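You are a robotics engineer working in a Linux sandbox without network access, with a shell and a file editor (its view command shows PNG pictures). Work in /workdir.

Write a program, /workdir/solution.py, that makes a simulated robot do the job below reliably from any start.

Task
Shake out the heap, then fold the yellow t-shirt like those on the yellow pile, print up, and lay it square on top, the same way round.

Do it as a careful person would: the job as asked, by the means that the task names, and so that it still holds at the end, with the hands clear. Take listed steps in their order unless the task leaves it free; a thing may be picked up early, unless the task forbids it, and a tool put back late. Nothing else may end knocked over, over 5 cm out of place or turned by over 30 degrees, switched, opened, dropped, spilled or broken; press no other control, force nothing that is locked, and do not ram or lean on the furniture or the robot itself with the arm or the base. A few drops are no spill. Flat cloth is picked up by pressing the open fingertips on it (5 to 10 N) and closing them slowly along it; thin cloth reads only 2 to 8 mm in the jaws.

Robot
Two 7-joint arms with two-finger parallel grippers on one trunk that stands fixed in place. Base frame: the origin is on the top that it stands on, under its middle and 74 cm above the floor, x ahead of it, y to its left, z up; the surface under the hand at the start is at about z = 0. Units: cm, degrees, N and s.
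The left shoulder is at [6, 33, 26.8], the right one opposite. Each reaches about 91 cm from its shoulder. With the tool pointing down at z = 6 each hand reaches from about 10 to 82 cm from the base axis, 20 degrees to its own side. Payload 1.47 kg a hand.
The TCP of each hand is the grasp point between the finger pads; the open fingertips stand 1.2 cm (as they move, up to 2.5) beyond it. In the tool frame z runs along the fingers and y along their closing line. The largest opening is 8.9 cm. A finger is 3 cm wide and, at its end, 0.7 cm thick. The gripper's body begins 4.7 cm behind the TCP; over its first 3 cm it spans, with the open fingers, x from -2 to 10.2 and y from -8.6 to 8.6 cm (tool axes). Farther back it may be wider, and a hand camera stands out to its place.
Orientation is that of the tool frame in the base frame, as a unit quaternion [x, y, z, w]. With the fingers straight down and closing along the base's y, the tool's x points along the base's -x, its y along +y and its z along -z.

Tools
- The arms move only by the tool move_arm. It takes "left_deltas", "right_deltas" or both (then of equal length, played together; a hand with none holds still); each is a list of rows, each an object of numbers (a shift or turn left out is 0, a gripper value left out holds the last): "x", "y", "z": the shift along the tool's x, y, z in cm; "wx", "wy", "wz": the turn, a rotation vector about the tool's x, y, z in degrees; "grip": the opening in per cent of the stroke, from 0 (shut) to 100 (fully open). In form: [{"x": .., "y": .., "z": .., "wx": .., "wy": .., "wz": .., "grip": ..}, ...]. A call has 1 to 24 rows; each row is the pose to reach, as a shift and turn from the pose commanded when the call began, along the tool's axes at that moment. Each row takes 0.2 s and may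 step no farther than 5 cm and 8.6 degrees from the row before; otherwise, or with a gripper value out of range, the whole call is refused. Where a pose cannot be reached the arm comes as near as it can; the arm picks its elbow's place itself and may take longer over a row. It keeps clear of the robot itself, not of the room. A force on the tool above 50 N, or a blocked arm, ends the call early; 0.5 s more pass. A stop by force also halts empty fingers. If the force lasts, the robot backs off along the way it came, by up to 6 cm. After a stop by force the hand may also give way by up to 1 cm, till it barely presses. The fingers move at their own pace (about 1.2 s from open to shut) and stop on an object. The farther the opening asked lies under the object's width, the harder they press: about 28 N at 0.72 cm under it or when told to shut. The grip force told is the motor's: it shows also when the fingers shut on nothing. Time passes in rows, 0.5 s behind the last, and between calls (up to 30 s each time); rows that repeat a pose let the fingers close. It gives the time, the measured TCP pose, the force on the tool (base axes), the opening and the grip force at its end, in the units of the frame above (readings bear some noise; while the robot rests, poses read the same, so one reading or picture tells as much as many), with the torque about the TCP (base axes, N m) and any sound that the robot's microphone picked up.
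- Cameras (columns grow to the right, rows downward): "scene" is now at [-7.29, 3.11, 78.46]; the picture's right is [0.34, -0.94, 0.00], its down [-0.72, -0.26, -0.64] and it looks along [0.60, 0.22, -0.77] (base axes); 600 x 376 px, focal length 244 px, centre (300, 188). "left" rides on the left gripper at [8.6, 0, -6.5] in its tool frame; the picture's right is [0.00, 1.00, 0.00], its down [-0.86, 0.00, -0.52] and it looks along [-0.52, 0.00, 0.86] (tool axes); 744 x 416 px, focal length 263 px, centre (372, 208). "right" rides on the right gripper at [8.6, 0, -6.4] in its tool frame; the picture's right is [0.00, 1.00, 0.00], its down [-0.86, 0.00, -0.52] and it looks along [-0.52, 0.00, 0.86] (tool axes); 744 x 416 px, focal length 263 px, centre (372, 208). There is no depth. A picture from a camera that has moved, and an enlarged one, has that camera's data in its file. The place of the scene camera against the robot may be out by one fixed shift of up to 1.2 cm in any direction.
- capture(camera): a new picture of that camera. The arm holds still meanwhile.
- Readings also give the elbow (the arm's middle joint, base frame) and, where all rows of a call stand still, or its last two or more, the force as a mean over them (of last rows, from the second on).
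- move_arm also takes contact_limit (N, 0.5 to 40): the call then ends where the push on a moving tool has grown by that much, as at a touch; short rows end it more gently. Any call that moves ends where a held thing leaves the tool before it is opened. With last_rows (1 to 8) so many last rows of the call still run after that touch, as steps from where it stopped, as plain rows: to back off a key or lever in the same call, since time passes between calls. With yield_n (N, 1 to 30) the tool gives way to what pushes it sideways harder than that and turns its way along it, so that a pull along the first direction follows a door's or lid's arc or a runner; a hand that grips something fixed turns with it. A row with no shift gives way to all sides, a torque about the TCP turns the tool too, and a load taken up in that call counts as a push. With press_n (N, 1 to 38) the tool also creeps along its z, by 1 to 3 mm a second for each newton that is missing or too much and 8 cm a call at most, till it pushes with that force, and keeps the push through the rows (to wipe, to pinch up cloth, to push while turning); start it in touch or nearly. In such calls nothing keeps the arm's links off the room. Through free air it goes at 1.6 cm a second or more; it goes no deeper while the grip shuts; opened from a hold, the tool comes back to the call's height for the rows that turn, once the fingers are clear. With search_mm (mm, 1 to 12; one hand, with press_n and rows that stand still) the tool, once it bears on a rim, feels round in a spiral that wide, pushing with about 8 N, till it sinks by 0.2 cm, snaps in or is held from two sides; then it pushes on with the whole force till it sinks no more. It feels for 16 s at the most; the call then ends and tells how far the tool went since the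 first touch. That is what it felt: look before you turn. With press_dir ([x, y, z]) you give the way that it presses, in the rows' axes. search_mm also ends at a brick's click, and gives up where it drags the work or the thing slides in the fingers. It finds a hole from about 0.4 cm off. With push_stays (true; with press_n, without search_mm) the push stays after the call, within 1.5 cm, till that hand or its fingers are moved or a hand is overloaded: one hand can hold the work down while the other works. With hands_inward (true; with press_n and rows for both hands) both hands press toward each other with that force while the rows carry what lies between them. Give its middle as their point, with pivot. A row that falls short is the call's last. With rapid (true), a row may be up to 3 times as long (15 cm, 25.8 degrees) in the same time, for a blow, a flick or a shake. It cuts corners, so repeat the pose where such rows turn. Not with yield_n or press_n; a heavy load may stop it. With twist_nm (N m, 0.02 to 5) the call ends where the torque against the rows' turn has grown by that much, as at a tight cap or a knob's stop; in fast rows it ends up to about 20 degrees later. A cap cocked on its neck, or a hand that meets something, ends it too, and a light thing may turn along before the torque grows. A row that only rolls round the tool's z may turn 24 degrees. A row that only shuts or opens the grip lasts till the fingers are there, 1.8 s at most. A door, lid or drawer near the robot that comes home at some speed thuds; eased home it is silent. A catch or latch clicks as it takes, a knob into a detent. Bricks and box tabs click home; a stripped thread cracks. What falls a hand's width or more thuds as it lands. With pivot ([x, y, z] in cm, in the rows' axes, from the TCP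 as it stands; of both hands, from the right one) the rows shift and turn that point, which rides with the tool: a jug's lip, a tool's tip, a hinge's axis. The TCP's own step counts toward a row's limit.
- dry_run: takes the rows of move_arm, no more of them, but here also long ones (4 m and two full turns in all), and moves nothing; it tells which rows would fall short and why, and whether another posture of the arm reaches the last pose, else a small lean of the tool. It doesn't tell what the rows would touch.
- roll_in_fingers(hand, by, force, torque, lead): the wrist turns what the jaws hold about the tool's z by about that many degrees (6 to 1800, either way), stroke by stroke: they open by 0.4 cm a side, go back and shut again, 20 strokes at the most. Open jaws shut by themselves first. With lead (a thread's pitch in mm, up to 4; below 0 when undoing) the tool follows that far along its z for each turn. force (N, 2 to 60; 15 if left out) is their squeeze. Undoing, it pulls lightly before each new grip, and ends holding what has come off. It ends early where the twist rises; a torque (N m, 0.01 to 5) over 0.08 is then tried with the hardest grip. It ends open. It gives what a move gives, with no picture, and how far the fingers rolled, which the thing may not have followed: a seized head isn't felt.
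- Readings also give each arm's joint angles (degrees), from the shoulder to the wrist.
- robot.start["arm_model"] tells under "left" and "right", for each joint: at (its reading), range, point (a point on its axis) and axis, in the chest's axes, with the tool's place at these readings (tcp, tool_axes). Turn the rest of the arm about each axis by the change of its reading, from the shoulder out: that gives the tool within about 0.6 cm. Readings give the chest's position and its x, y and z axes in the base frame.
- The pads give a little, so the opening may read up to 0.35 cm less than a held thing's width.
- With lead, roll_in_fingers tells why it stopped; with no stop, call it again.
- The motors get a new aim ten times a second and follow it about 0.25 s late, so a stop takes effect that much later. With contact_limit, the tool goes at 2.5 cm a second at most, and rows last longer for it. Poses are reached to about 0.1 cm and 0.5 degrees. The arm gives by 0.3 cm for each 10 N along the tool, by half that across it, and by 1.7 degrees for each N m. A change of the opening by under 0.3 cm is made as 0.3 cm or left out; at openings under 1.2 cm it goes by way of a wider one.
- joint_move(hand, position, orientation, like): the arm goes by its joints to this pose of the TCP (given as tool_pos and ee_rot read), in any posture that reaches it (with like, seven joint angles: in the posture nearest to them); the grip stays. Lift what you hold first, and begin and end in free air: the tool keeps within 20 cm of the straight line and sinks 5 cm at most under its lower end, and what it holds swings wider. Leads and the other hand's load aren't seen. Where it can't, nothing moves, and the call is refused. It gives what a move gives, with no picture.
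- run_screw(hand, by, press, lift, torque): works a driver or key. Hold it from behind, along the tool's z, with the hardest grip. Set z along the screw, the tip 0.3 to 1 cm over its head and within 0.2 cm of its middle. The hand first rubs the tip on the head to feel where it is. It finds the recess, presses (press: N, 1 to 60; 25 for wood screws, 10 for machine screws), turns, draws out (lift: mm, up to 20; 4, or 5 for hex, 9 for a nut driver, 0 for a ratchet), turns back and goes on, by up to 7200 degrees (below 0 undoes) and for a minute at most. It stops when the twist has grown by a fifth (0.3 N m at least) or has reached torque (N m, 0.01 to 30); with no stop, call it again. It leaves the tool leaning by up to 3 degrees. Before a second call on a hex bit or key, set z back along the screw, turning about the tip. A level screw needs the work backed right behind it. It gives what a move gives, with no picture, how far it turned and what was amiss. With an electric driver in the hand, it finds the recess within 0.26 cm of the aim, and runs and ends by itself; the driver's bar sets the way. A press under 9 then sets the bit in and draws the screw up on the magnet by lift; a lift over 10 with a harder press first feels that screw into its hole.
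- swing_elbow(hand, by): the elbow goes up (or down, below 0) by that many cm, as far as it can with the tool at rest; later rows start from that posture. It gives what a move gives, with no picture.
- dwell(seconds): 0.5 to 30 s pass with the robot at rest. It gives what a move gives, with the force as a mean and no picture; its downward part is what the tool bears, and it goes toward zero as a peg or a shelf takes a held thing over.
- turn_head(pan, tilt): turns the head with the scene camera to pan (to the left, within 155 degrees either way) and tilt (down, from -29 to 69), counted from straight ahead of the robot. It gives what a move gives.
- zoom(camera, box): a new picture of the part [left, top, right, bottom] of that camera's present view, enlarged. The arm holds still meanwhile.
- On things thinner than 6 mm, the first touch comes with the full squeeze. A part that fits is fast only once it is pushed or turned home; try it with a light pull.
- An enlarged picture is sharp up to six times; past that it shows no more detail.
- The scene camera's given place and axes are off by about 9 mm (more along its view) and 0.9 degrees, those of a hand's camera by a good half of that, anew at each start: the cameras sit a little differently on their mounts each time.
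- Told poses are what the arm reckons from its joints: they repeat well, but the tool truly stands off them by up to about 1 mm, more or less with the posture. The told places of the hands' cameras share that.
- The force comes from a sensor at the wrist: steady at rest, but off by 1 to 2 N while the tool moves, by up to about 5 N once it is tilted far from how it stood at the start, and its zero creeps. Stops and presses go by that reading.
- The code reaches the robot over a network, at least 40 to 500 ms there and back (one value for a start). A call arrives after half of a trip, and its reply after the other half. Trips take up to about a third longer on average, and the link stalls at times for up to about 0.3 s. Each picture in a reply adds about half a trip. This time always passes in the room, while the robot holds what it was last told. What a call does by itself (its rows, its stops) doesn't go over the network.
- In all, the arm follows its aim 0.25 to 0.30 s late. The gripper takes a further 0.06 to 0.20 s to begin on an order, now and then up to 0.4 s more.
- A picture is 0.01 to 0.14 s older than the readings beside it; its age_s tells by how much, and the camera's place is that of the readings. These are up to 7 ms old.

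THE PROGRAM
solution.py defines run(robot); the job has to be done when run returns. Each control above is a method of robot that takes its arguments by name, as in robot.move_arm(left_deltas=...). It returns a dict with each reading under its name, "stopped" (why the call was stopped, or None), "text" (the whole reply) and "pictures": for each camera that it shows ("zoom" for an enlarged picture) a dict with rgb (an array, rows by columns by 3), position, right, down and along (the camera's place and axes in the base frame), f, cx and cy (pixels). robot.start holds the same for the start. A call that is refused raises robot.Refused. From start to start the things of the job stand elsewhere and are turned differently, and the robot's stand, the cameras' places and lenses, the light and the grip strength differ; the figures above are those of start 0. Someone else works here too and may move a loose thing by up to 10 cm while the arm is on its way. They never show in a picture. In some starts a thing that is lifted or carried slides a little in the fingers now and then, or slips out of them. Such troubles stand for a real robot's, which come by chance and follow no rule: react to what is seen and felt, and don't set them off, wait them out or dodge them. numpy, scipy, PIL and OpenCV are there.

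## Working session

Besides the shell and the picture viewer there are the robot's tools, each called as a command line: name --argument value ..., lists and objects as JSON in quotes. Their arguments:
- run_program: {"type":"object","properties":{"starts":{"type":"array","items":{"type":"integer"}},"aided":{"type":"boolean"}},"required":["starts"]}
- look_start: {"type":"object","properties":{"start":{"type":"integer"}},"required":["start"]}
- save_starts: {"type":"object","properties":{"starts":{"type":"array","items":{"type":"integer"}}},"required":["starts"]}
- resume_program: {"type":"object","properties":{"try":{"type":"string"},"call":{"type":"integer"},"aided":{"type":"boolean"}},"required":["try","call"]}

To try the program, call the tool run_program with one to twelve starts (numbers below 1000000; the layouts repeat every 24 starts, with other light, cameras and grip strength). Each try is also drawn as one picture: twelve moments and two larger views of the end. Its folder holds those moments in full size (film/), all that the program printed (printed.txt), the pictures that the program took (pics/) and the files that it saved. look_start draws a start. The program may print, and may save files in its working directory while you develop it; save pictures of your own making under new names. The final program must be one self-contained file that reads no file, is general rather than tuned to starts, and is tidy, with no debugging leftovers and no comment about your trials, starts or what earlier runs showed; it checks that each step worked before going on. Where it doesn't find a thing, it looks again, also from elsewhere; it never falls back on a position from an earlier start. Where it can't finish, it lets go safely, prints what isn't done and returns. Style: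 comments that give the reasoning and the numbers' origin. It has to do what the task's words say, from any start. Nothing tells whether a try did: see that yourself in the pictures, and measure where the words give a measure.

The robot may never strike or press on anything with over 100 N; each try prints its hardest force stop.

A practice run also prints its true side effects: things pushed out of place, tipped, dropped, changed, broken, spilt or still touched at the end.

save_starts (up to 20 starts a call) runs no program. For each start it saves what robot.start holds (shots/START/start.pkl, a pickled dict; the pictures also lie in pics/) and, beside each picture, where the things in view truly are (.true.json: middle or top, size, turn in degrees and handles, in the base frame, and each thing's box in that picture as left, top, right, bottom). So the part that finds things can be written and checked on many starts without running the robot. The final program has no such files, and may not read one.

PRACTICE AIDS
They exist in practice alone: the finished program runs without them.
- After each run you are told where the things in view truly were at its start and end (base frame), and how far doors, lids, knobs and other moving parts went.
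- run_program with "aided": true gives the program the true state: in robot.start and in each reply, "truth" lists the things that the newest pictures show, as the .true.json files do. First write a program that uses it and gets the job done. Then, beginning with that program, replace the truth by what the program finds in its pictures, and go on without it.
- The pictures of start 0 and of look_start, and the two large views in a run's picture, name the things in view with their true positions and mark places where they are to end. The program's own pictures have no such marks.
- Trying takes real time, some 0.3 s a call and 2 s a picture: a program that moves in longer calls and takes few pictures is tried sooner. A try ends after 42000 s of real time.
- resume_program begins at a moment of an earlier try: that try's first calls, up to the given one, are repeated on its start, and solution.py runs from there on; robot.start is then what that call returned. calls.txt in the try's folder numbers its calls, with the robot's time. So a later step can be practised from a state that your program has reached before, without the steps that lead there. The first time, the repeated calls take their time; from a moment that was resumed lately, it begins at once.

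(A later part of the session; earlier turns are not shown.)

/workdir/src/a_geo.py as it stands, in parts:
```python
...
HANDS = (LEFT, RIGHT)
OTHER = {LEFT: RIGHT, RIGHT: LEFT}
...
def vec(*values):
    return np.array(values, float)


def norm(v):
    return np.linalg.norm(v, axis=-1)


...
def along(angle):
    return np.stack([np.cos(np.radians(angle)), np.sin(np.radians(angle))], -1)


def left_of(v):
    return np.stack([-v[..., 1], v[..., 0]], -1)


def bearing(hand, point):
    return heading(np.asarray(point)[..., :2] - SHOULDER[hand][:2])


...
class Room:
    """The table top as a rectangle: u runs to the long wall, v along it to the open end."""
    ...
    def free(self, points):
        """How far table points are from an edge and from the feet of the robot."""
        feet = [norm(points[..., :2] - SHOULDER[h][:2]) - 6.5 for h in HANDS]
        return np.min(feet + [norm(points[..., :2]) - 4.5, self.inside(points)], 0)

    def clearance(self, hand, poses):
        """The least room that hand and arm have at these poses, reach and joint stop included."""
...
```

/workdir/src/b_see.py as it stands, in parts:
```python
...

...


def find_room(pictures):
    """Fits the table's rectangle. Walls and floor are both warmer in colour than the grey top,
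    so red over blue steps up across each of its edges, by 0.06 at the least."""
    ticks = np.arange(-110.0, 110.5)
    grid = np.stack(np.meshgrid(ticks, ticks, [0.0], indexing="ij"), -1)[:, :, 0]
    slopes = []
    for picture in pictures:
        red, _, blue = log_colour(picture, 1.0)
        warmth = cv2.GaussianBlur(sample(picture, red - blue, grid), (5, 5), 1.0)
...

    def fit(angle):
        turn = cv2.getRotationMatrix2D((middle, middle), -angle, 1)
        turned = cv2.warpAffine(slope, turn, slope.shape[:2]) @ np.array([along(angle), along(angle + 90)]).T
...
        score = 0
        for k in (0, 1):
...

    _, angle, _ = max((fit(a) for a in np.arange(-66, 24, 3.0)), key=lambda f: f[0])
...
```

```bash
cd /workdir; python3 - <<'E'
s=open('src/b_see.py').read()
i=s.index('    def fit(angle):')
s=s[:i]+'''    def fit(angle):
        turn = cv2.getRotationMatrix2D((middle, middle), -angle, 1)
        turned = cv2.warpAffine(slope, turn, slope.shape[:2]) @ np.array([along(angle), along(angle + 90)]).T
        steps = turned * (abs(turned) > 0.9 * norm(turned)[..., None])
        score = 0
        for k in (0, 1):
            # Sum along each side, for every place of the rectangle's low corner.
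            sums = np.cumsum(steps[..., k], 1 - k)
            (a, b), size = np.ogrid[middle - 45:middle, middle - 95:middle - 30], TABLE_SIZE
            sides = sums[a + size[0], b + size[1]] - sums[a + size[0], b] - sums[a, b + size[1]] + sums[a, b]
            score = score + sides
        i, j = np.unravel_index(np.argmax(score), score.shape)
        return score[i, j], angle, vec(i - 45, j - 95)

    _, angle, _ = max((fit(a) for a in np.arange(-66, 24, 3.0)), key=lambda f: f[0])
    _, angle, low = max((fit(a) for a in angle + np.arange(-2, 2.1, 0.5)), key=lambda f: f[0])
    return Room(angle, low, low + TABLE_SIZE)
'''
s=s.replace('def find_room','TABLE_SIZE = (80, 120)  # measured in plan views of the top\n\n\ndef find_room')
open('src/b_see.py','w').write(s)
E
cat > work/t4.py <<'E'
import glob,pickle,time
exec(open('src/a_geo.py').read()+open('src/b_see.py').read())
R={}
for s in range(28):
    st=pickle.load(open(f'shots/{s}/start.pkl','rb'))['pictures']
    t=time.time(); r=find_room(list(st.values())); t=time.time()-t
    print(s,r.angle,r.high,round(t,2),end=' | '); R[s]=(r.angle,r.low,r.high)
pickle.dump(R,open('work/rooms.pkl','wb'))
E
python3 work/t4.py; cat > work/t5.py <<'E'
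import glob,pickle,time
exec(open('src/a_geo.py').read()+open('src/b_see.py').read())
R=pickle.load(open('work/rooms.pkl','rb'))
def maps(room):
    X,Y=np.meshgrid(np.arange(-10,80.),np.arange(-60,61.),indexing='ij'); M={}
    for h in HANDS:
        best=np.full(X.shape,-99.)
        for dy in (-120,-60,0,60,120):
            P=np.stack([X,Y,0*X+2.8,bearing(h,np.dstack([X,Y]))+dy,0*X,0*X],-1)
            best=np.maximum(best,room.clearance(h,P))
        M[h]=best
    return M
print()
for s in (1,8,13,17):
    room=Room(*R[s]); M=maps(room)
    look=lambda h,p: ndimage.map_coordinates(M[h],[p[...,0]+10,p[...,1]+60],order=1,cval=-99)
    C=np.stack(np.meshgrid(np.arange(15,50.),np.arange(-20,30.),indexing='ij'),-1).reshape(-1,2)
    out=[]
    for a in range(0,360,15):
        f=along(a); l=left_of(f); W=lambda x,y: C+x*l+(y-21)*f
        def pair(A,B):
            o=[]
            for h in HANDS: o.append(np.min([look(h,p) for p in A]+[look(OTHER[h],p) for p in B],0))
            return np.maximum(*o)
        sc=[pair([W(k*14,1.5),W(k*4.5,1.5)],[W(k*20,30),W(-k*1.5,30)]) for k in (1,-1)]
        sc.append(pair([W(7,39),W(7,3)],[W(-7,39),W(-7,3)]))
        sc.append(pair([W(14,1.5)],[W(-14,1.5)]))
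        sc+= [room.free(W(x,y))+1 for x,y in [(15,0),(-15,0),(22,31),(-22,31),(12,40),(-12,40),(0,42),(0,0),(15,12),(-15,12),(15,22),(-15,22)]]
        m=np.min(sc,0); k=np.argmax(m); out.append(f'{a}:{m[k]:.1f}@{C[k].astype(int).tolist()}')
    print(s,*out)
E
python3 work/t5.py
```

```text
0 0.0 [74. 51.] 0.12 | 1 -45.5 [52. 52.] 0.11 | 2 0.0 [72. 51.] 0.1 | 3 -45.5 [53. 52.] 0.11 | 4 -44.5 [54. 50.] 0.11 | 5 0.0 [73. 42.] 0.11 | 6 -45.0 [54. 51.] 0.1 | 7 -1.5 [68. 49.] 0.11 | 8 -44.5 [55. 63.] 0.11 | 9 -45.5 [53. 58.] 0.11 | 10 -46.0 [52. 52.] 0.11 | 11 1.0 [74. 51.] 0.11 | 12 -44.5 [54. 62.] 0.11 | 13 0.0 [58. 46.] 0.12 | 14 -44.5 [54. 61.] 0.12 | 15 -45.5 [53. 53.] 0.11 | 16 1.0 [59. 45.] 0.11 | 17 0.5 [64. 41.] 0.11 | 18 0.0 [73. 42.] 0.11 | 19 1.5 [73. 41.] 0.11 | 20 0.5 [69. 47.] 0.11 | 21 -44.0 [53. 51.] 0.11 | 22 -0.5 [74. 43.] 0.11 | 23 -44.0 [54. 51.] 0.11 | 24 0.0 [74. 51.] 0.11 | 25 -43.5 [53. 51.] 0.11 | 26 0.0 [72. 50.] 0.11 | 27 -47.0 [53. 53.] 0.11 | 
1 0:1.8@[31, 0] 15:1.1@[33, 8] 30:1.2@[34, 8] 45:1.4@[36, 7] 60:3.0@[35, 5] 75:2.5@[32, 0] 90:1.4@[31, 8] 105:0.9@[31, 8] 120:0.3@[33, 6] 135:0.7@[30, 0] 150:2.1@[30, 3] 165:1.6@[31, 8] 180:1.1@[30, 6] 195:1.2@[30, 4] 210:2.6@[33, 4] 225:2.7@[34, 7] 240:1.1@[31, 5] 255:0.2@[33, 5] 270:0.8@[33, 4] 285:2.1@[31, 2] 300:1.7@[34, 5] 315:0.6@[37, 5] 330:0.5@[35, 5] 345:1.5@[34, 4]
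8 0:3.9@[35, 3] 15:3.4@[36, 1] 30:3.1@[37, 10] 45:2.6@[37, 8] 60:4.5@[37, 5] 75:5.4@[38, 6] 90:4.0@[35, 4] 105:3.6@[36, 13] 120:4.0@[38, 13] 135:2.0@[40, 9] 150:3.9@[34, 2] 165:3.5@[34, 7] 180:3.6@[33, 10] 195:2.6@[35, 8] 210:4.4@[35, 5] 225:4.7@[36, 2] 240:3.6@[36, 1] 255:2.8@[35, 8] 270:3.2@[38, 10] 285:3.8@[34, 2] 300:3.0@[35, 3] 315:2.2@[39, 5] 330:2.7@[38, 5] 345:3.5@[38, 8]
13 0:2.5@[32, 0] 15:1.0@[33, -4] 30:0.2@[33, 3] 45:-0.1@[30, 12] 60:0.4@[31, -1] 75:1.6@[30, -2] 90:1.2@[32, -3] 105:1.7@[32, -10] 120:0.6@[30, -5] 135:0.5@[29, 0] 150:1.0@[28, 4] 165:0.9@[29, -3] 180:2.0@[31, -6] 195:1.0@[29, -8] 210:1.0@[28, -4] 225:0.5@[29, 0] 240:-0.2@[23, 6] 255:1.6@[33, -11] 270:1.5@[31, -5] 285:1.6@[30, 1] 300:0.4@[31, 0] 315:0.7@[32, -11] 330:0.3@[33, -8] 345:1.0@[32, -3]
17 0:3.6@[37, -5] 15:3.0@[37, -7] 30:2.5@[37, 0] 45:1.7@[35, -1] 60:2.9@[34, -1] 75:3.6@[33, -1] 90:2.8@[36, -7] 105:2.8@[35, -8] 120:2.5@[34, -4] 135:2.6@[33, -5] 150:2.3@[33, -6] 165:2.6@[34, -6] 180:3.6@[33, -10] 195:3.4@[33, -7] 210:2.9@[32, -3] 225:1.7@[32, 0] 240:2.0@[35, -7] 255:3.6@[36, -13] 270:4.1@[35, -5] 285:3.7@[33, 1] 300:2.8@[34, 0] 315:2.4@[36, -9] 330:3.1@[37, -10] 345:3.5@[36, -3]
```

```bash
cd /workdir; ls; ls src work runs | head -120
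```

```text
pics
runs
shots
solution.py
src
start0
work
runs:
002_start1
004_start0
004_start1
004_start12
005_start10
005_start11
005_start13
005_start2
005_start3
005_start4
005_start5
005_start6
005_start7
005_start8
005_start9
006_start14
006_start15
006_start16
006_start17
006_start18
006_start19
006_start20
006_start21
006_start22
006_start23
007_start0
008_start19
008_start22
008_start5
009_start0
009_start11
009_start17
009_start18
009_start19
009_start2
009_start20
009_start22
009_start5
009_start7

src:
a_geo.py
b_see.py

work:
a.png
b.png
kin.py
lib0.py
mk.sh
rooms.pkl
s0.png
s1.png
sheet.py
t1.py
t2.py
t3.py
t4.py
t5.py
```

```bash
cd /workdir; cat src/a_geo.py; cat src/b_see.py
```

```text
import numpy as np
import cv2
from scipy import ndimage, optimize
from scipy.spatial.transform import Rotation

LEFT, RIGHT = "left", "right"
HANDS = (LEFT, RIGHT)
OTHER = {LEFT: RIGHT, RIGHT: LEFT}
SHOULDER = {LEFT: np.array([6.0, 33.0, 26.8]), RIGHT: np.array([6.0, -33.0, 26.8])}
UP = np.array([0.0, 0.0, 1.0])


class Trouble(Exception):
    """A step did not work; the text says what was seen or felt."""


# ------------------------------------------------------------------ geometry

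def vec(*values):
    return np.array(values, float)


def norm(v):
    return np.linalg.norm(v, axis=-1)


def unit(v):
    v = np.asarray(v, float)
    return v / np.maximum(norm(v), 1e-9)[..., None]


def wrap(angle, half=180.0):
    return (angle + half) % (2 * half) - half


def heading(v):
    return np.degrees(np.arctan2(v[..., 1], v[..., 0]))


def along(angle):
    return np.stack([np.cos(np.radians(angle)), np.sin(np.radians(angle))], -1)


def left_of(v):
    return np.stack([-v[..., 1], v[..., 0]], -1)


def bearing(hand, point):
    return heading(np.asarray(point)[..., :2] - SHOULDER[hand][:2])


# A pose is [x, y, z, yaw, lean_x, lean_y]: yaw is the heading of the tool's x (the
# camera's side), lean is the way and the angle by which the fingers leave the vertical.
# Yaw is kept within 180 degrees of the hand's bearing from its shoulder, so that a
# straight blend of two poses never winds the last joint through its stop.

def pose(hand, xy, z, yaw=None, lean=(0.0, 0.0)):
    out = bearing(hand, xy)
    return np.r_[xy[:2], z, out if yaw is None else out + wrap(yaw - out), lean]


def raised(p, dz):
    return p + vec(0, 0, dz, 0, 0, 0)


def tool_axes(poses):
    poses = np.asarray(poses)
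    tilt = np.stack([poses[..., 5], -poses[..., 4], 0 * poses[..., 4]], -1).reshape(-1, 3)
    c, s = along(poses[..., 3]).reshape(-1, 2).T
    upright = np.array([[c, s, 0 * c], [s, -c, 0 * c], [0 * c, 0 * c, 0 * c - 1]]).transpose(2, 0, 1)
    return (Rotation.from_rotvec(tilt, degrees=True).as_matrix() @ upright).reshape(poses.shape[:-1] + (3, 3))


def pose_of(hand, position, axes):
    lean = unit(axes[:2, 2]) * np.degrees(np.arccos(np.clip(-axes[2, 2], -1, 1)))
    x = Rotation.from_rotvec([-lean[1], lean[0], 0], degrees=True).apply(axes[:, 0])
    return pose(hand, position, position[2], heading(x), lean)


# The hand as balls (tool x, y, z, radius): fingertips, linkage, body, camera, wrist.
# Sizes are those of the robot's description, with the jaws half open.
HAND_BALLS = np.array([
    [0, 2, 0.8, 1.5], [0, -2, 0.8, 1.5], [0, 4.2, -5.5, 2.4], [0, -4.2, -5.5, 2.4],
    [0, 2, -10, 4], [0, -2, -10, 4], [8.6, 0, -7, 2.4], [5.5, 0, -11, 2.2],
    [0, 0, -17, 5.5], [0, 0, -24.7, 5.2]])
# From arm_model: upper arm, forearm, the wrist's side step, and wrist to TCP.
UPPER_ARM, FOREARM, WRIST_STEP, HAND_LENGTH = 29.8, 35.1, 7.6, 24.7
ARM_RADII = vec(6, 5.5, 5.5, 7, 7)


def arm_balls(hand, poses):
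    """Balls round hand and arm (elbow up), and how far the wrist is inside its reach."""
    axes = tool_axes(poses)
    balls = poses[..., None, :3] + HAND_BALLS[:, :3] @ np.swapaxes(axes, -1, -2)
    z, shoulder = axes[..., 2], SHOULDER[hand]
    flange = poses[..., :3] - HAND_LENGTH * z
    side = np.cross(UP, unit((poses[..., :3] - shoulder) * vec(1, 1, 0)))
    wrist = flange - WRIST_STEP * unit(np.cross(z, side))
    span = norm(wrist - shoulder)
    d = np.clip(span, 8, UPPER_ARM + FOREARM - 0.01)[..., None]
    ahead = (UPPER_ARM ** 2 - FOREARM ** 2 + d ** 2) / (2 * d)
    line = unit(wrist - shoulder)
    elbow = shoulder + ahead * line + np.sqrt(UPPER_ARM ** 2 - ahead ** 2) * unit(np.cross(line, side))
    arm = np.stack([wrist, (2 * wrist + elbow) / 3, (wrist + 2 * elbow) / 3, elbow, (elbow + shoulder) / 2], -2)
    # The elbow's range lets the wrist come no nearer to the shoulder than 13.5 cm.
    return (np.concatenate([balls, arm], -2), np.r_[HAND_BALLS[:, 3], ARM_RADII],
            np.minimum(span - 13.5, UPPER_ARM + FOREARM - 1 - span))


def gap_between(left, right):
    a, ra, _ = arm_balls(LEFT, left)
    b, rb, _ = arm_balls(RIGHT, right)
    return (norm(a[..., :, None, :] - b[..., None, :, :]) - ra[:, None] - rb).min((-1, -2))


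def post_gap(points, centre, radius, top):
    return np.hypot(np.maximum(norm(points[..., :2] - centre[:2]) - radius, 0), np.maximum(points[..., 2] - top, 0))


class Room:
    """The table top as a rectangle: u runs to the long wall, v along it to the open end."""

    # Triangulated in the pictures: the walls stand 1 cm behind the top, and the window sill
    # juts 5 cm over it, 15 to 19 cm up, along the last 31 cm before the open end.
    WALL_GAP, SILL_DEPTH, SILL_LENGTH, SILL_Z = 0.7, 5.0, 31.0, (15.0, 19.0)

    def __init__(self, angle, low, high):
        self.angle, self.low, self.high = angle, vec(*low), vec(*high)
        self.axes = np.array([along(angle), along(angle + 90)])

    def inside(self, points):
        """How far points are from the nearest edge of the top (negative: beyond it)."""
        uv = np.asarray(points)[..., :2] @ self.axes.T
        return np.minimum(uv - self.low, self.high - uv).min(-1)

    def free(self, points):
        """How far table points are from an edge and from the feet of the robot."""
        feet = [norm(points[..., :2] - SHOULDER[h][:2]) - 6.5 for h in HANDS]
        return np.min(feet + [norm(points[..., :2]) - 4.5, self.inside(points)], 0)

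    def clearance(self, hand, poses):
        """The least room that hand and arm have at these poses, reach and joint stop included."""
        poses = np.asarray(poses)
        balls, radii, reach = arm_balls(hand, poses)
        u, v = np.moveaxis(balls[..., :2] @ self.axes.T, -1, 0)
        z = balls[..., 2]
        sill = norm(np.maximum(np.stack([self.high[0] - self.SILL_DEPTH - u, self.high[1] - self.SILL_LENGTH - v,
                                         np.maximum(self.SILL_Z[0] - z, z - self.SILL_Z[1])], -1), 0))
        own = post_gap(balls, SHOULDER[hand], 6, 34)
        own[..., -3:] = 99
        gaps = np.min([self.high[0] + self.WALL_GAP - u, v - self.low[1] + self.WALL_GAP, sill, own,
                       post_gap(balls, SHOULDER[OTHER[hand]], 9, 60),
                       post_gap(balls, vec(0, 0), 2.5, 90), post_gap(balls, vec(3, 0), 4.5, 10)], 0)
        wind = (165 - abs(poses[..., 3] - bearing(hand, poses))) / 4
        return np.min([(gaps - radii).min(-1), reach, wind], 0)


# -------------------------------------------------------------------- vision

def project(picture, points):
    d = np.asarray(points, float) - picture["position"]
    depth = np.maximum(d @ picture["along"], 1e-3)
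    return np.stack([picture["cx"] + picture["f"] * (d @ picture["right"]) / depth,
                     picture["cy"] + picture["f"] * (d @ picture["down"]) / depth], -1)


def unproject(picture, pixels, z):
    pixels = np.asarray(pixels, float)
    ray = picture["along"] + ((pixels[..., :1] - picture["cx"]) * picture["right"]
                              + (pixels[..., 1:] - picture["cy"]) * picture["down"]) / picture["f"]
    return picture["position"] + ray * (z - picture["position"][2]) / np.minimum(ray[..., 2:], -1e-3)


def log_colour(picture, blur=0.8):
    """Logarithms of red, green and blue: their differences depend little on light and shade."""
    return np.moveaxis(np.log(cv2.GaussianBlur(picture["rgb"].astype(np.float32), (0, 0), blur) + 4), -1, 0)


def sample(picture, layer, points, outside=np.nan):
    """Values of a per-pixel layer where the picture shows a grid of points."""
    pixels = (project(picture, points) - 0.5).astype(np.float32)
    return cv2.remap(layer.astype(np.float32), pixels[..., 0], pixels[..., 1], cv2.INTER_LINEAR,
                     borderValue=outside)


TABLE_SIZE = (80, 120)  # measured in plan views of the top


def find_room(pictures):
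    """Fits the table's rectangle. Walls and floor are both warmer in colour than the grey top,
    so red over blue steps up across each of its edges, by 0.06 at the least."""
    ticks = np.arange(-110.0, 110.5)
    grid = np.stack(np.meshgrid(ticks, ticks, [0.0], indexing="ij"), -1)[:, :, 0]
    slopes = []
    for picture in pictures:
        red, _, blue = log_colour(picture, 1.0)
        warmth = cv2.GaussianBlur(sample(picture, red - blue, grid), (5, 5), 1.0)
        slope = np.nan_to_num(np.stack(np.gradient(warmth), -1))
        # Capped, so that the length of an edge counts and not its contrast.
        slopes.append(slope / np.maximum(norm(slope), 0.02)[..., None])
    slope = np.sum(slopes, 0).astype(np.float32)
    middle = len(ticks) // 2

    def fit(angle):
        turn = cv2.getRotationMatrix2D((middle, middle), -angle, 1)
        turned = cv2.warpAffine(slope, turn, slope.shape[:2]) @ np.array([along(angle), along(angle + 90)]).T
        steps = turned * (abs(turned) > 0.9 * norm(turned)[..., None])
        score = 0
        for k in (0, 1):
            # Sum along each side, for every place of the rectangle's low corner.
            sums = np.cumsum(steps[..., k], 1 - k)
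            (a, b), size = np.ogrid[middle - 45:middle, middle - 95:middle - 30], TABLE_SIZE
            sides = sums[a + size[0], b + size[1]] - sums[a + size[0], b] - sums[a, b + size[1]] + sums[a, b]
            score = score + sides
        i, j = np.unravel_index(np.argmax(score), score.shape)
        return score[i, j], angle, vec(i - 45, j - 95)

    _, angle, _ = max((fit(a) for a in np.arange(-66, 24, 3.0)), key=lambda f: f[0])
    _, angle, low = max((fit(a) for a in angle + np.arange(-2, 2.1, 0.5)), key=lambda f: f[0])
    return Room(angle, low, low + TABLE_SIZE)
```

```bash
cd /workdir; cat solution.py
```

```text
import time, pickle
import numpy as np, cv2
from scipy.spatial.transform import Rotation as Rot

SH = {'left': np.array([6., 33.]), 'right': np.array([6., -33.])}
def Rz(d): return Rot.from_euler('z', d, degrees=True).as_matrix()
def Rv(v): return Rot.from_rotvec(v, degrees=True).as_matrix()
def A(*v): return np.array(v, float)
def wrap(a, h=180.): return (a + h) % (2 * h) - h
def ang(v): return float(np.degrees(np.arctan2(v[1], v[0])))
def unit(v): return np.asarray(v, float) / max(np.linalg.norm(v), 1e-9)
def dirv(a): return A(np.cos(np.radians(a)), np.sin(np.radians(a)))
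def azim(h, p): return ang(np.asarray(p)[:2] - SH[h])
# state: x y z yaw(tool x heading) leanx leany (deg, direction the fingers point)
def rot_of(s): return Rv([s[5], -s[4], 0]) @ Rz(s[3]) @ np.diag([1., -1., -1.])
def state_of(h, p, R):
    z = R[:, 2]; t = np.degrees(np.arccos(np.clip(-z[2], -1, 1))); l = unit(z[:2]) * t
    x = Rv([l[1], -l[0], 0]).T @ R[:, 0]; az = azim(h, p)
    return np.r_[p, az + wrap(ang(x) - az), l]
def pose(h, p, yaw=None, lean=(0, 0), out=0.):
    az = azim(h, p); yaw = az if yaw is None else az + wrap(yaw - az)
    return np.r_[p, yaw, np.asarray(lean, float) + out * dirv(az)]
def jaw(h, p, a):
    """yaw that closes along direction a with least wrist turn"""
    az = azim(h, p); return az + wrap(a + 90 - az, 90)

class Bot:
    def __init__(s, robot):
        s.r = robot; s.last = robot.start; s.truth = robot.start.get('truth'); s.n=0; s.t0=time.time(); s.k=0
    def upd(s, r):
        if 'left_tool_pos' in r: s.last = r
        if r.get('truth'): s.truth = r['truth']
        s.n+=1
        return r
    def pos(s, h): return np.array(s.last[h + '_tool_pos'], float)
    def rot(s, h): return Rot.from_quat(s.last[h + '_ee_rot']).as_matrix()
    def st(s, h): return state_of(h, s.pos(h), s.rot(h))
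    def up(s, h, dz): return s.st(h) + A(0,0,dz,0,0,0)
    def width(s, h): return s.last[h + '_gripper_width']
    def force(s, h): return np.array(s.last[h + '_force'])
    def rows(s, poses, **kw):
        n = len(next(iter(poses.values())))
        for i in range(0, n, 24):
            args = {}
            for h, L in poses.items():
                p0, R0 = s.pos(h), s.rot(h); rows = []
                for q, g in L[i:i + 24]:
                    d = R0.T @ (q[:3] - p0); w = Rot.from_matrix(R0.T @ rot_of(q)).as_rotvec(degrees=True)
                    row = dict(zip(('x', 'y', 'z', 'wx', 'wy', 'wz'), map(float, np.r_[d, w])))
                    if g is not None: row['grip'] = float(g)
                    rows.append(row)
                args[h + '_deltas'] = rows
            r = s.upd(s.r.move_arm(**args, **kw))
            if r['stopped']: print('stopped', r['stopped']); break
        for h, L in poses.items():
            e=np.linalg.norm(s.pos(h)-L[-1][0][:3])
            if e>0.8 and 'press_n' not in kw: print('   SHORT',h,round(e,1),s.last[h+'_joint angles'])
        return r
    def go(s, step=4.5, turn=8., grip={}, **kw):
        way = {h: kw.pop(h) for h in ('left', 'right') if h in kw}
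        way = {h: (w if isinstance(w, list) else [w]) for h, w in way.items()}
        if kw.get('rapid'): turn = 24.
        cur = {h: s.st(h) for h in way}; out = {h: [] for h in way}
        for k in range(len(next(iter(way.values())))):
            n = 1
            for h in way:
                d = way[h][k] - cur[h]
                n = max(n, int(np.ceil(np.linalg.norm(d[:3]) / step)), int(np.ceil(np.hypot(d[3], 1.2*np.linalg.norm(d[4:])) / turn)))
            for h in way:
                out[h] += [(cur[h] + (way[h][k] - cur[h]) * i / n, grip.get(h)) for i in range(1, n + 1)]
                cur[h] = way[h][k]
        return s.rows(out, **kw)
    def grip(s, **g):
        return s.upd(s.r.move_arm(**{h + '_deltas': [{'grip': float(v)}] for h, v in g.items()}))
    def pinch(s, hands, seq=(None,None,20,0), n=7):
        return s.upd(s.r.move_arm(**{h + '_deltas': [{} if g is None else {'grip': g} for g in seq] for h in hands}, press_n=n))
    def keep(s,p,tag):
        s.k+=1; pickle.dump(dict(p,truth=s.truth,reading={k:v for k,v in s.last.items() if k not in('pictures','text')}),open(f'p{s.k:02d}_{tag}.pkl','wb')); return p
    def cap(s, c):
        r = s.upd(s.r.capture(camera=c)); return s.keep(r['pictures'][c],c)
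    def zoom(s, c, box):
        r = s.upd(s.r.zoom(camera=c, box=[int(b) for b in box])); return s.keep(r['pictures']['zoom'],'zoom')
    def head(s, pan, tilt): return s.upd(s.r.turn_head(pan=pan, tilt=tilt))
    def log(s, tag):
        L = s.last
        print(f"[{s.n} t={L['clock']} r={time.time()-s.t0:.0f}] {tag}:", *(f"{h[0]} {np.round(s.pos(h),1).tolist()} w={s.width(h)} F={L[h+'_force']}" for h in ('left', 'right')))
    def tr(s):
        t = [x for x in s.truth if x['name']=='yellow t-shirt'][0]; print('   truth', t['own_corners'], 'neck', t['neck'], 'open', t['lies_open'], 'top', t['top_z'])
        return t
L_,R_='left','right'

def project(p, P):
    d = np.asarray(P, float) - p['position']; z = np.maximum(d @ p['along'], 1e-3)
    return np.stack([p['cx'] + p['f'] * (d @ p['right']) / z, p['cy'] + p['f'] * (d @ p['down']) / z], -1)
def back(p, uv, z):
    uv = np.asarray(uv, float)
    r = p['along'] + ((uv[..., :1] - p['cx']) * p['right'] + (uv[..., 1:] - p['cy']) * p['down']) / p['f']
    return p['position'] + r * ((z - p['position'][2]) / np.minimum(r[..., 2:], -1e-3))
def yellow(p):
    l = np.log(cv2.GaussianBlur(p['rgb'].astype('f'), (0, 0), 0.8) + 4)
    m = (2 * l[..., 1] - l[..., 0] - l[..., 2] > 0.3) & (l[..., 0] - l[..., 1] > -0.6) & (l[...,1] > np.log(22))
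    return cv2.morphologyEx(m.astype('uint8'), cv2.MORPH_OPEN, np.ones((3, 3), 'uint8'))
def outline(p, near, z=0.5, within=30):
    cs, _ = cv2.findContours(yellow(p), cv2.RETR_EXTERNAL, cv2.CHAIN_APPROX_NONE); best = None
    for c in cs:
        if len(c) < 40: continue
        P = back(p, c[:, 0] + 0.5, z)[:, :2]
        if np.abs(P).max() > 150: continue
        a = cv2.contourArea(P.astype('f')); d = np.linalg.norm(P - near[:2], axis=1).min()
        if a > 20 and d < within and (best is None or d-a/20 < best[0]): best = (d-a/20, P)
    return None if best is None else best[1]
def resample(P, step=0.3):
    Q = np.r_[P, P[:1]]; s = np.r_[0, np.cumsum(np.linalg.norm(np.diff(Q, axis=0), axis=1))]
    t = np.arange(0, s[-1], step); return np.c_[np.interp(t, s, Q[:, 0]), np.interp(t, s, Q[:, 1])]
def inward(P, tip, r=3.5):
    g = np.mgrid[-r:r:21j, -r:r:21j].reshape(2, -1).T; g = g[np.linalg.norm(g, axis=1) < r]
    c = P.astype('f'); ins = np.array([cv2.pointPolygonTest(c, tuple(map(float, tip + q)), False) > 0 for q in g])
    return unit(g[ins].mean(0)), ins.mean()
def zoom_on(b, x0, x1, y0, y1, z=0):
    p = b.cap('scene'); uv = project(p, [(x, y, z) for x in (x0, x1) for y in (y0, y1)])
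    lo, hi = uv.min(0).clip(0), np.minimum(uv.max(0), [600, 376])
    return b.zoom('scene', [*lo, *hi])
def take(b,h,tip,n,depth=1.5,op=45):
    g=tip+n*depth; y=jaw(h,g,ang(n))
    return [pose(h,(*g,9),y),pose(h,(*g,3.2),y)]
def run(robot):
    b=Bot(robot); t=b.tr(); rng=np.random.default_rng(int(abs(t['centre'][0]*1000+t['centre'][1]*10)))
    c=np.array(t['centre'])
    b.go(right=pose(R_,(30,-24,35)), left=pose(L_,(c[0],c[1],25)),grip={L_:45,R_:45},rapid=True,step=12); b.log('over')
    P=resample(outline(b.cap(L_),c,1.0)); m=P.mean(0)
    H=cv2.convexHull(P.astype('f'))[:,0].astype(float)
    sc=[inward(P,q,3) for q in H]; k=np.argmin([s[1] for s in sc]); tip,n=H[k],sc[k][0]
    print('tip',tip,n,sc[k][1])
    b.go(left=take(b,L_,tip,n),rapid=True,step=8); b.log('low')
    b.pinch([L_],(None,0)); b.log('pinch1')
    top=pose(L_,(34,-8,62),out=40); dz=A(0,0,13,0,0,0)
    b.go(left=[b.up(L_,14),top,top-dz,top-dz,top,top],right=[pose(R_,(26,-36,35))]*6,rapid=True,step=13.1); b.log('lift')
    b.head(0,45); b.cap('scene'); b.tr()
    b.go(left=pose(L_,(34,40,12)),right=pose(R_,(34,0,28))); b.log('laid')
    P=resample(outline(b.cap(R_),A(34,15),0.5)); b.tr()
    tip=P[np.argmax(np.linalg.norm(P-b.pos(L_)[:2],axis=1))]; n,_=inward(P,tip); print('tip',tip,n)
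    b.go(right=take(b,R_,tip,n),rapid=True,step=8)
    b.pinch([R_],(None,0)); b.log('pinch2'); b.tr()
    b.grip(left=45)
    top=pose(R_,(34,18,64),out=45)
    b.go(right=[b.up(R_,14),top,top-dz,top-dz,top,top],left=[pose(L_,(30,44,35))]*6,rapid=True,step=13.1); b.log('lift')
    b.cap('scene'); b.tr()
    b.go(right=pose(R_,(34,-28,12)),left=pose(L_,(34,20,28))); b.log('laid')
    P=resample(outline(b.cap(L_),A(34,0),0.5)); b.tr()
    tip=P[np.argmax(np.linalg.norm(P-b.pos(R_)[:2],axis=1))]; n,_=inward(P,tip); print('tip',tip,n)
    b.go(left=take(b,L_,tip,n),rapid=True,step=8)
    b.pinch([L_],(None,0)); b.log('pinch3'); b.tr()
    d=np.linalg.norm(b.pos(L_)-b.pos(R_)); print('span',d)
    def pair(x,z,d): return dict(left=pose(L_,(x,d/2,z),-60),right=pose(R_,(x,-d/2,z),60))
    b.go(**pair(36,45,d)); b.log('up')
    for i in range(6):
        f=(b.force(R_)[1]-b.force(L_)[1])/2
        if f>2: break
        d+=2.5; b.go(**pair(36,45,d)); b.log('stretch %.1f'%d)
    b.cap('scene'); b.tr()
    W=[pair(36,32,d-2),pair(36,32,d-2),pair(36,45,d-2),pair(36,45,d-2),pair(50,35,d-1)]
    b.go(left=[w['left'] for w in W],right=[w['right'] for w in W],rapid=True,step=13.1)
    b.cap('scene'); b.tr()
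    b.go(**pair(22,6,d-1)); b.log('flaps')
    b.head(0,60)
    zoom_on(b,15,60,-35,35); b.tr()
```

```bash
cd /workdir; cat work/t5.py; cat work/sheet.py; ls runs/009_start5 runs/009_start5/* | head -60; cat work/kin.py
```

```text
import glob,pickle,time
exec(open('src/a_geo.py').read()+open('src/b_see.py').read())
R=pickle.load(open('work/rooms.pkl','rb'))
def maps(room):
    X,Y=np.meshgrid(np.arange(-10,80.),np.arange(-60,61.),indexing='ij'); M={}
    for h in HANDS:
        best=np.full(X.shape,-99.)
        for dy in (-120,-60,0,60,120):
            P=np.stack([X,Y,0*X+2.8,bearing(h,np.dstack([X,Y]))+dy,0*X,0*X],-1)
            best=np.maximum(best,room.clearance(h,P))
        M[h]=best
    return M
print()
for s in (1,8,13,17):
    room=Room(*R[s]); M=maps(room)
    look=lambda h,p: ndimage.map_coordinates(M[h],[p[...,0]+10,p[...,1]+60],order=1,cval=-99)
    C=np.stack(np.meshgrid(np.arange(15,50.),np.arange(-20,30.),indexing='ij'),-1).reshape(-1,2)
    out=[]
    for a in range(0,360,15):
        f=along(a); l=left_of(f); W=lambda x,y: C+x*l+(y-21)*f
        def pair(A,B):
            o=[]
            for h in HANDS: o.append(np.min([look(h,p) for p in A]+[look(OTHER[h],p) for p in B],0))
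            return np.maximum(*o)
        sc=[pair([W(k*14,1.5),W(k*4.5,1.5)],[W(k*20,30),W(-k*1.5,30)]) for k in (1,-1)]
        sc.append(pair([W(7,39),W(7,3)],[W(-7,39),W(-7,3)]))
        sc.append(pair([W(14,1.5)],[W(-14,1.5)]))
        sc+= [room.free(W(x,y))+1 for x,y in [(15,0),(-15,0),(22,31),(-22,31),(12,40),(-12,40),(0,42),(0,0),(15,12),(-15,12),(15,22),(-15,22)]]
        m=np.min(sc,0); k=np.argmax(m); out.append(f'{a}:{m[k]:.1f}@{C[k].astype(int).tolist()}')
    print(s,*out)
import sys, cv2, numpy as np
def sheet(files, out, cols=3, w=None, labels=None):
    ims=[]
    for i,f in enumerate(files):
        im=cv2.imread(f) if isinstance(f,str) else f.copy()
        if w: im=cv2.resize(im,(w,int(im.shape[0]*w/im.shape[1])),interpolation=cv2.INTER_AREA)
        if labels: cv2.putText(im,str(labels[i]),(4,16),cv2.FONT_HERSHEY_SIMPLEX,0.55,(0,0,255),2)
        ims.append(im)
    H=max(i.shape[0] for i in ims); W=max(i.shape[1] for i in ims)
    rows=(len(ims)+cols-1)//cols
    S=np.zeros((rows*H,cols*W,3),np.uint8)
    for k,im in enumerate(ims):
        r,c=divmod(k,cols); S[r*H:r*H+im.shape[0],c*W:c*W+im.shape[1]]=im
    cv2.imwrite(out,S)

def topview(p, x0,x1,y0,y1, s=5, z=0):
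    """top view: up = +x, left = +y"""
    xs=np.arange(x1,x0,-1/s); ys=np.arange(y1,y0,-1/s)
    X,Y=np.meshgrid(xs,ys,indexing='ij')
    P=np.stack([X,Y,np.full_like(X,z)],-1)-np.array(p['position'])
    d=P@np.array(p['along']); 
    u=p['cx']+p['f']*(P@np.array(p['right']))/np.maximum(d,1e-3); v=p['cy']+p['f']*(P@np.array(p['down']))/np.maximum(d,1e-3)
    im=cv2.remap(np.ascontiguousarray(p['rgb'][...,::-1]),u.astype('f')-.5,v.astype('f')-.5,cv2.INTER_LINEAR)
    H,W=p['rgb'].shape[:2]
    w=np.clip(np.minimum(np.minimum(u,W-u),np.minimum(v,H-v)),0,None)*(d>0)
    return im,w
def grid(im,x0,x1,y0,y1,s,step=10):
    im=im.copy()
    for x in range(int(np.ceil(x0/step))*step,int(x1),step):
        r=int((x1-x)*s); cv2.line(im,(0,r),(im.shape[1],r),(255,255,0) if x==0 else (90,90,90),1); cv2.putText(im,str(x),(0,r),0,0.4,(0,255,255),1)
    for y in range(int(np.ceil(y0/step))*step,int(y1),step):
        c=int((y1-y)*s); cv2.line(im,(c,0),(c,im.shape[0]),(255,255,0) if y==0 else (90,90,90),1); cv2.putText(im,str(y),(c,12),0,0.4,(0,255,255),1)
    return im
runs/009_start5/calls.txt
runs/009_start5/film.png
runs/009_start5/p01_left.pkl
runs/009_start5/p02_scene.pkl
runs/009_start5/p03_right.pkl
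runs/009_start5/p04_scene.pkl
runs/009_start5/p05_left.pkl
runs/009_start5/p06_scene.pkl
runs/009_start5/p07_scene.pkl
runs/009_start5/p08_scene.pkl
runs/009_start5/p09_zoom.pkl
runs/009_start5/printed.txt
runs/009_start5/solution.py

runs/009_start5:
calls.txt
film
film.png
p01_left.pkl
p02_scene.pkl
p03_right.pkl
p04_scene.pkl
p05_left.pkl
p06_scene.pkl
p07_scene.pkl
p08_scene.pkl
p09_zoom.pkl
pics
printed.txt
solution.py

runs/009_start5/film:
00_0s.png
01_5s.png
02_12s.png
03_20s.png
04_27s.png
05_27s.png
06_33s.png
07_39s.png
08_40s.png
09_48s.png
10_48s.png
11_48s.png

runs/009_start5/pics:
000_left.json
000_left.png
000_right.json
000_right.png
000_scene.json
000_scene.png
002_left.json
002_left.png
009_scene.json
009_scene.png
011_right.json
011_right.png
018_scene.json
018_scene.png
import numpy as np, pickle
from scipy.spatial.transform import Rotation as Rot
def Rv(v): return Rot.from_rotvec(v, degrees=True).as_matrix()
class Arm:
    def __init__(s, m, chest):
        s.at=np.array(m['at']); s.rng=np.array(m['range']); s.pt=np.array(m['point'])+chest
        s.ax=np.array(m['axis']); s.ax/=np.linalg.norm(s.ax,axis=1)[:,None]
        s.tcp=np.array(m['tcp'])+chest; s.R=Rot.from_matrix(np.array(m['tool_axes']).T).as_matrix()
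    def fk(s,q):
        R=np.eye(3); t=np.zeros(3); P=[]; X=[]
        for i in range(7):
            P.append(R@s.pt[i]+t); X.append(R@s.ax[i])
            Q=Rv(s.ax[i]*(q[i]-s.at[i])); t=t+R@(s.pt[i]-Q@s.pt[i]); R=R@Q
        return R@s.tcp+t, R@s.R, np.array(P), np.array(X)
if __name__=='__main__':
    np.set_printoptions(precision=2,suppress=True)
    d=pickle.load(open('shots/0/start.pkl','rb'))
    for h in ('left','right'):
        a=Arm(d['arm_model'][h],np.array(d['chest position']))
        for q in ([0,0,0,0,0,0,0],[0,0,0,90,0,90,0]):
            p,R,P,X=a.fk(q); print(h,q,p,'\n',R.T,'\n',np.c_[P,X])
    a=Arm(d['arm_model']['left'],np.array(d['chest position']))
    print(a.fk([-18.1, 5.8, 11.3, 148.3, -2.3, 26.0, 175.3])[:2])
```

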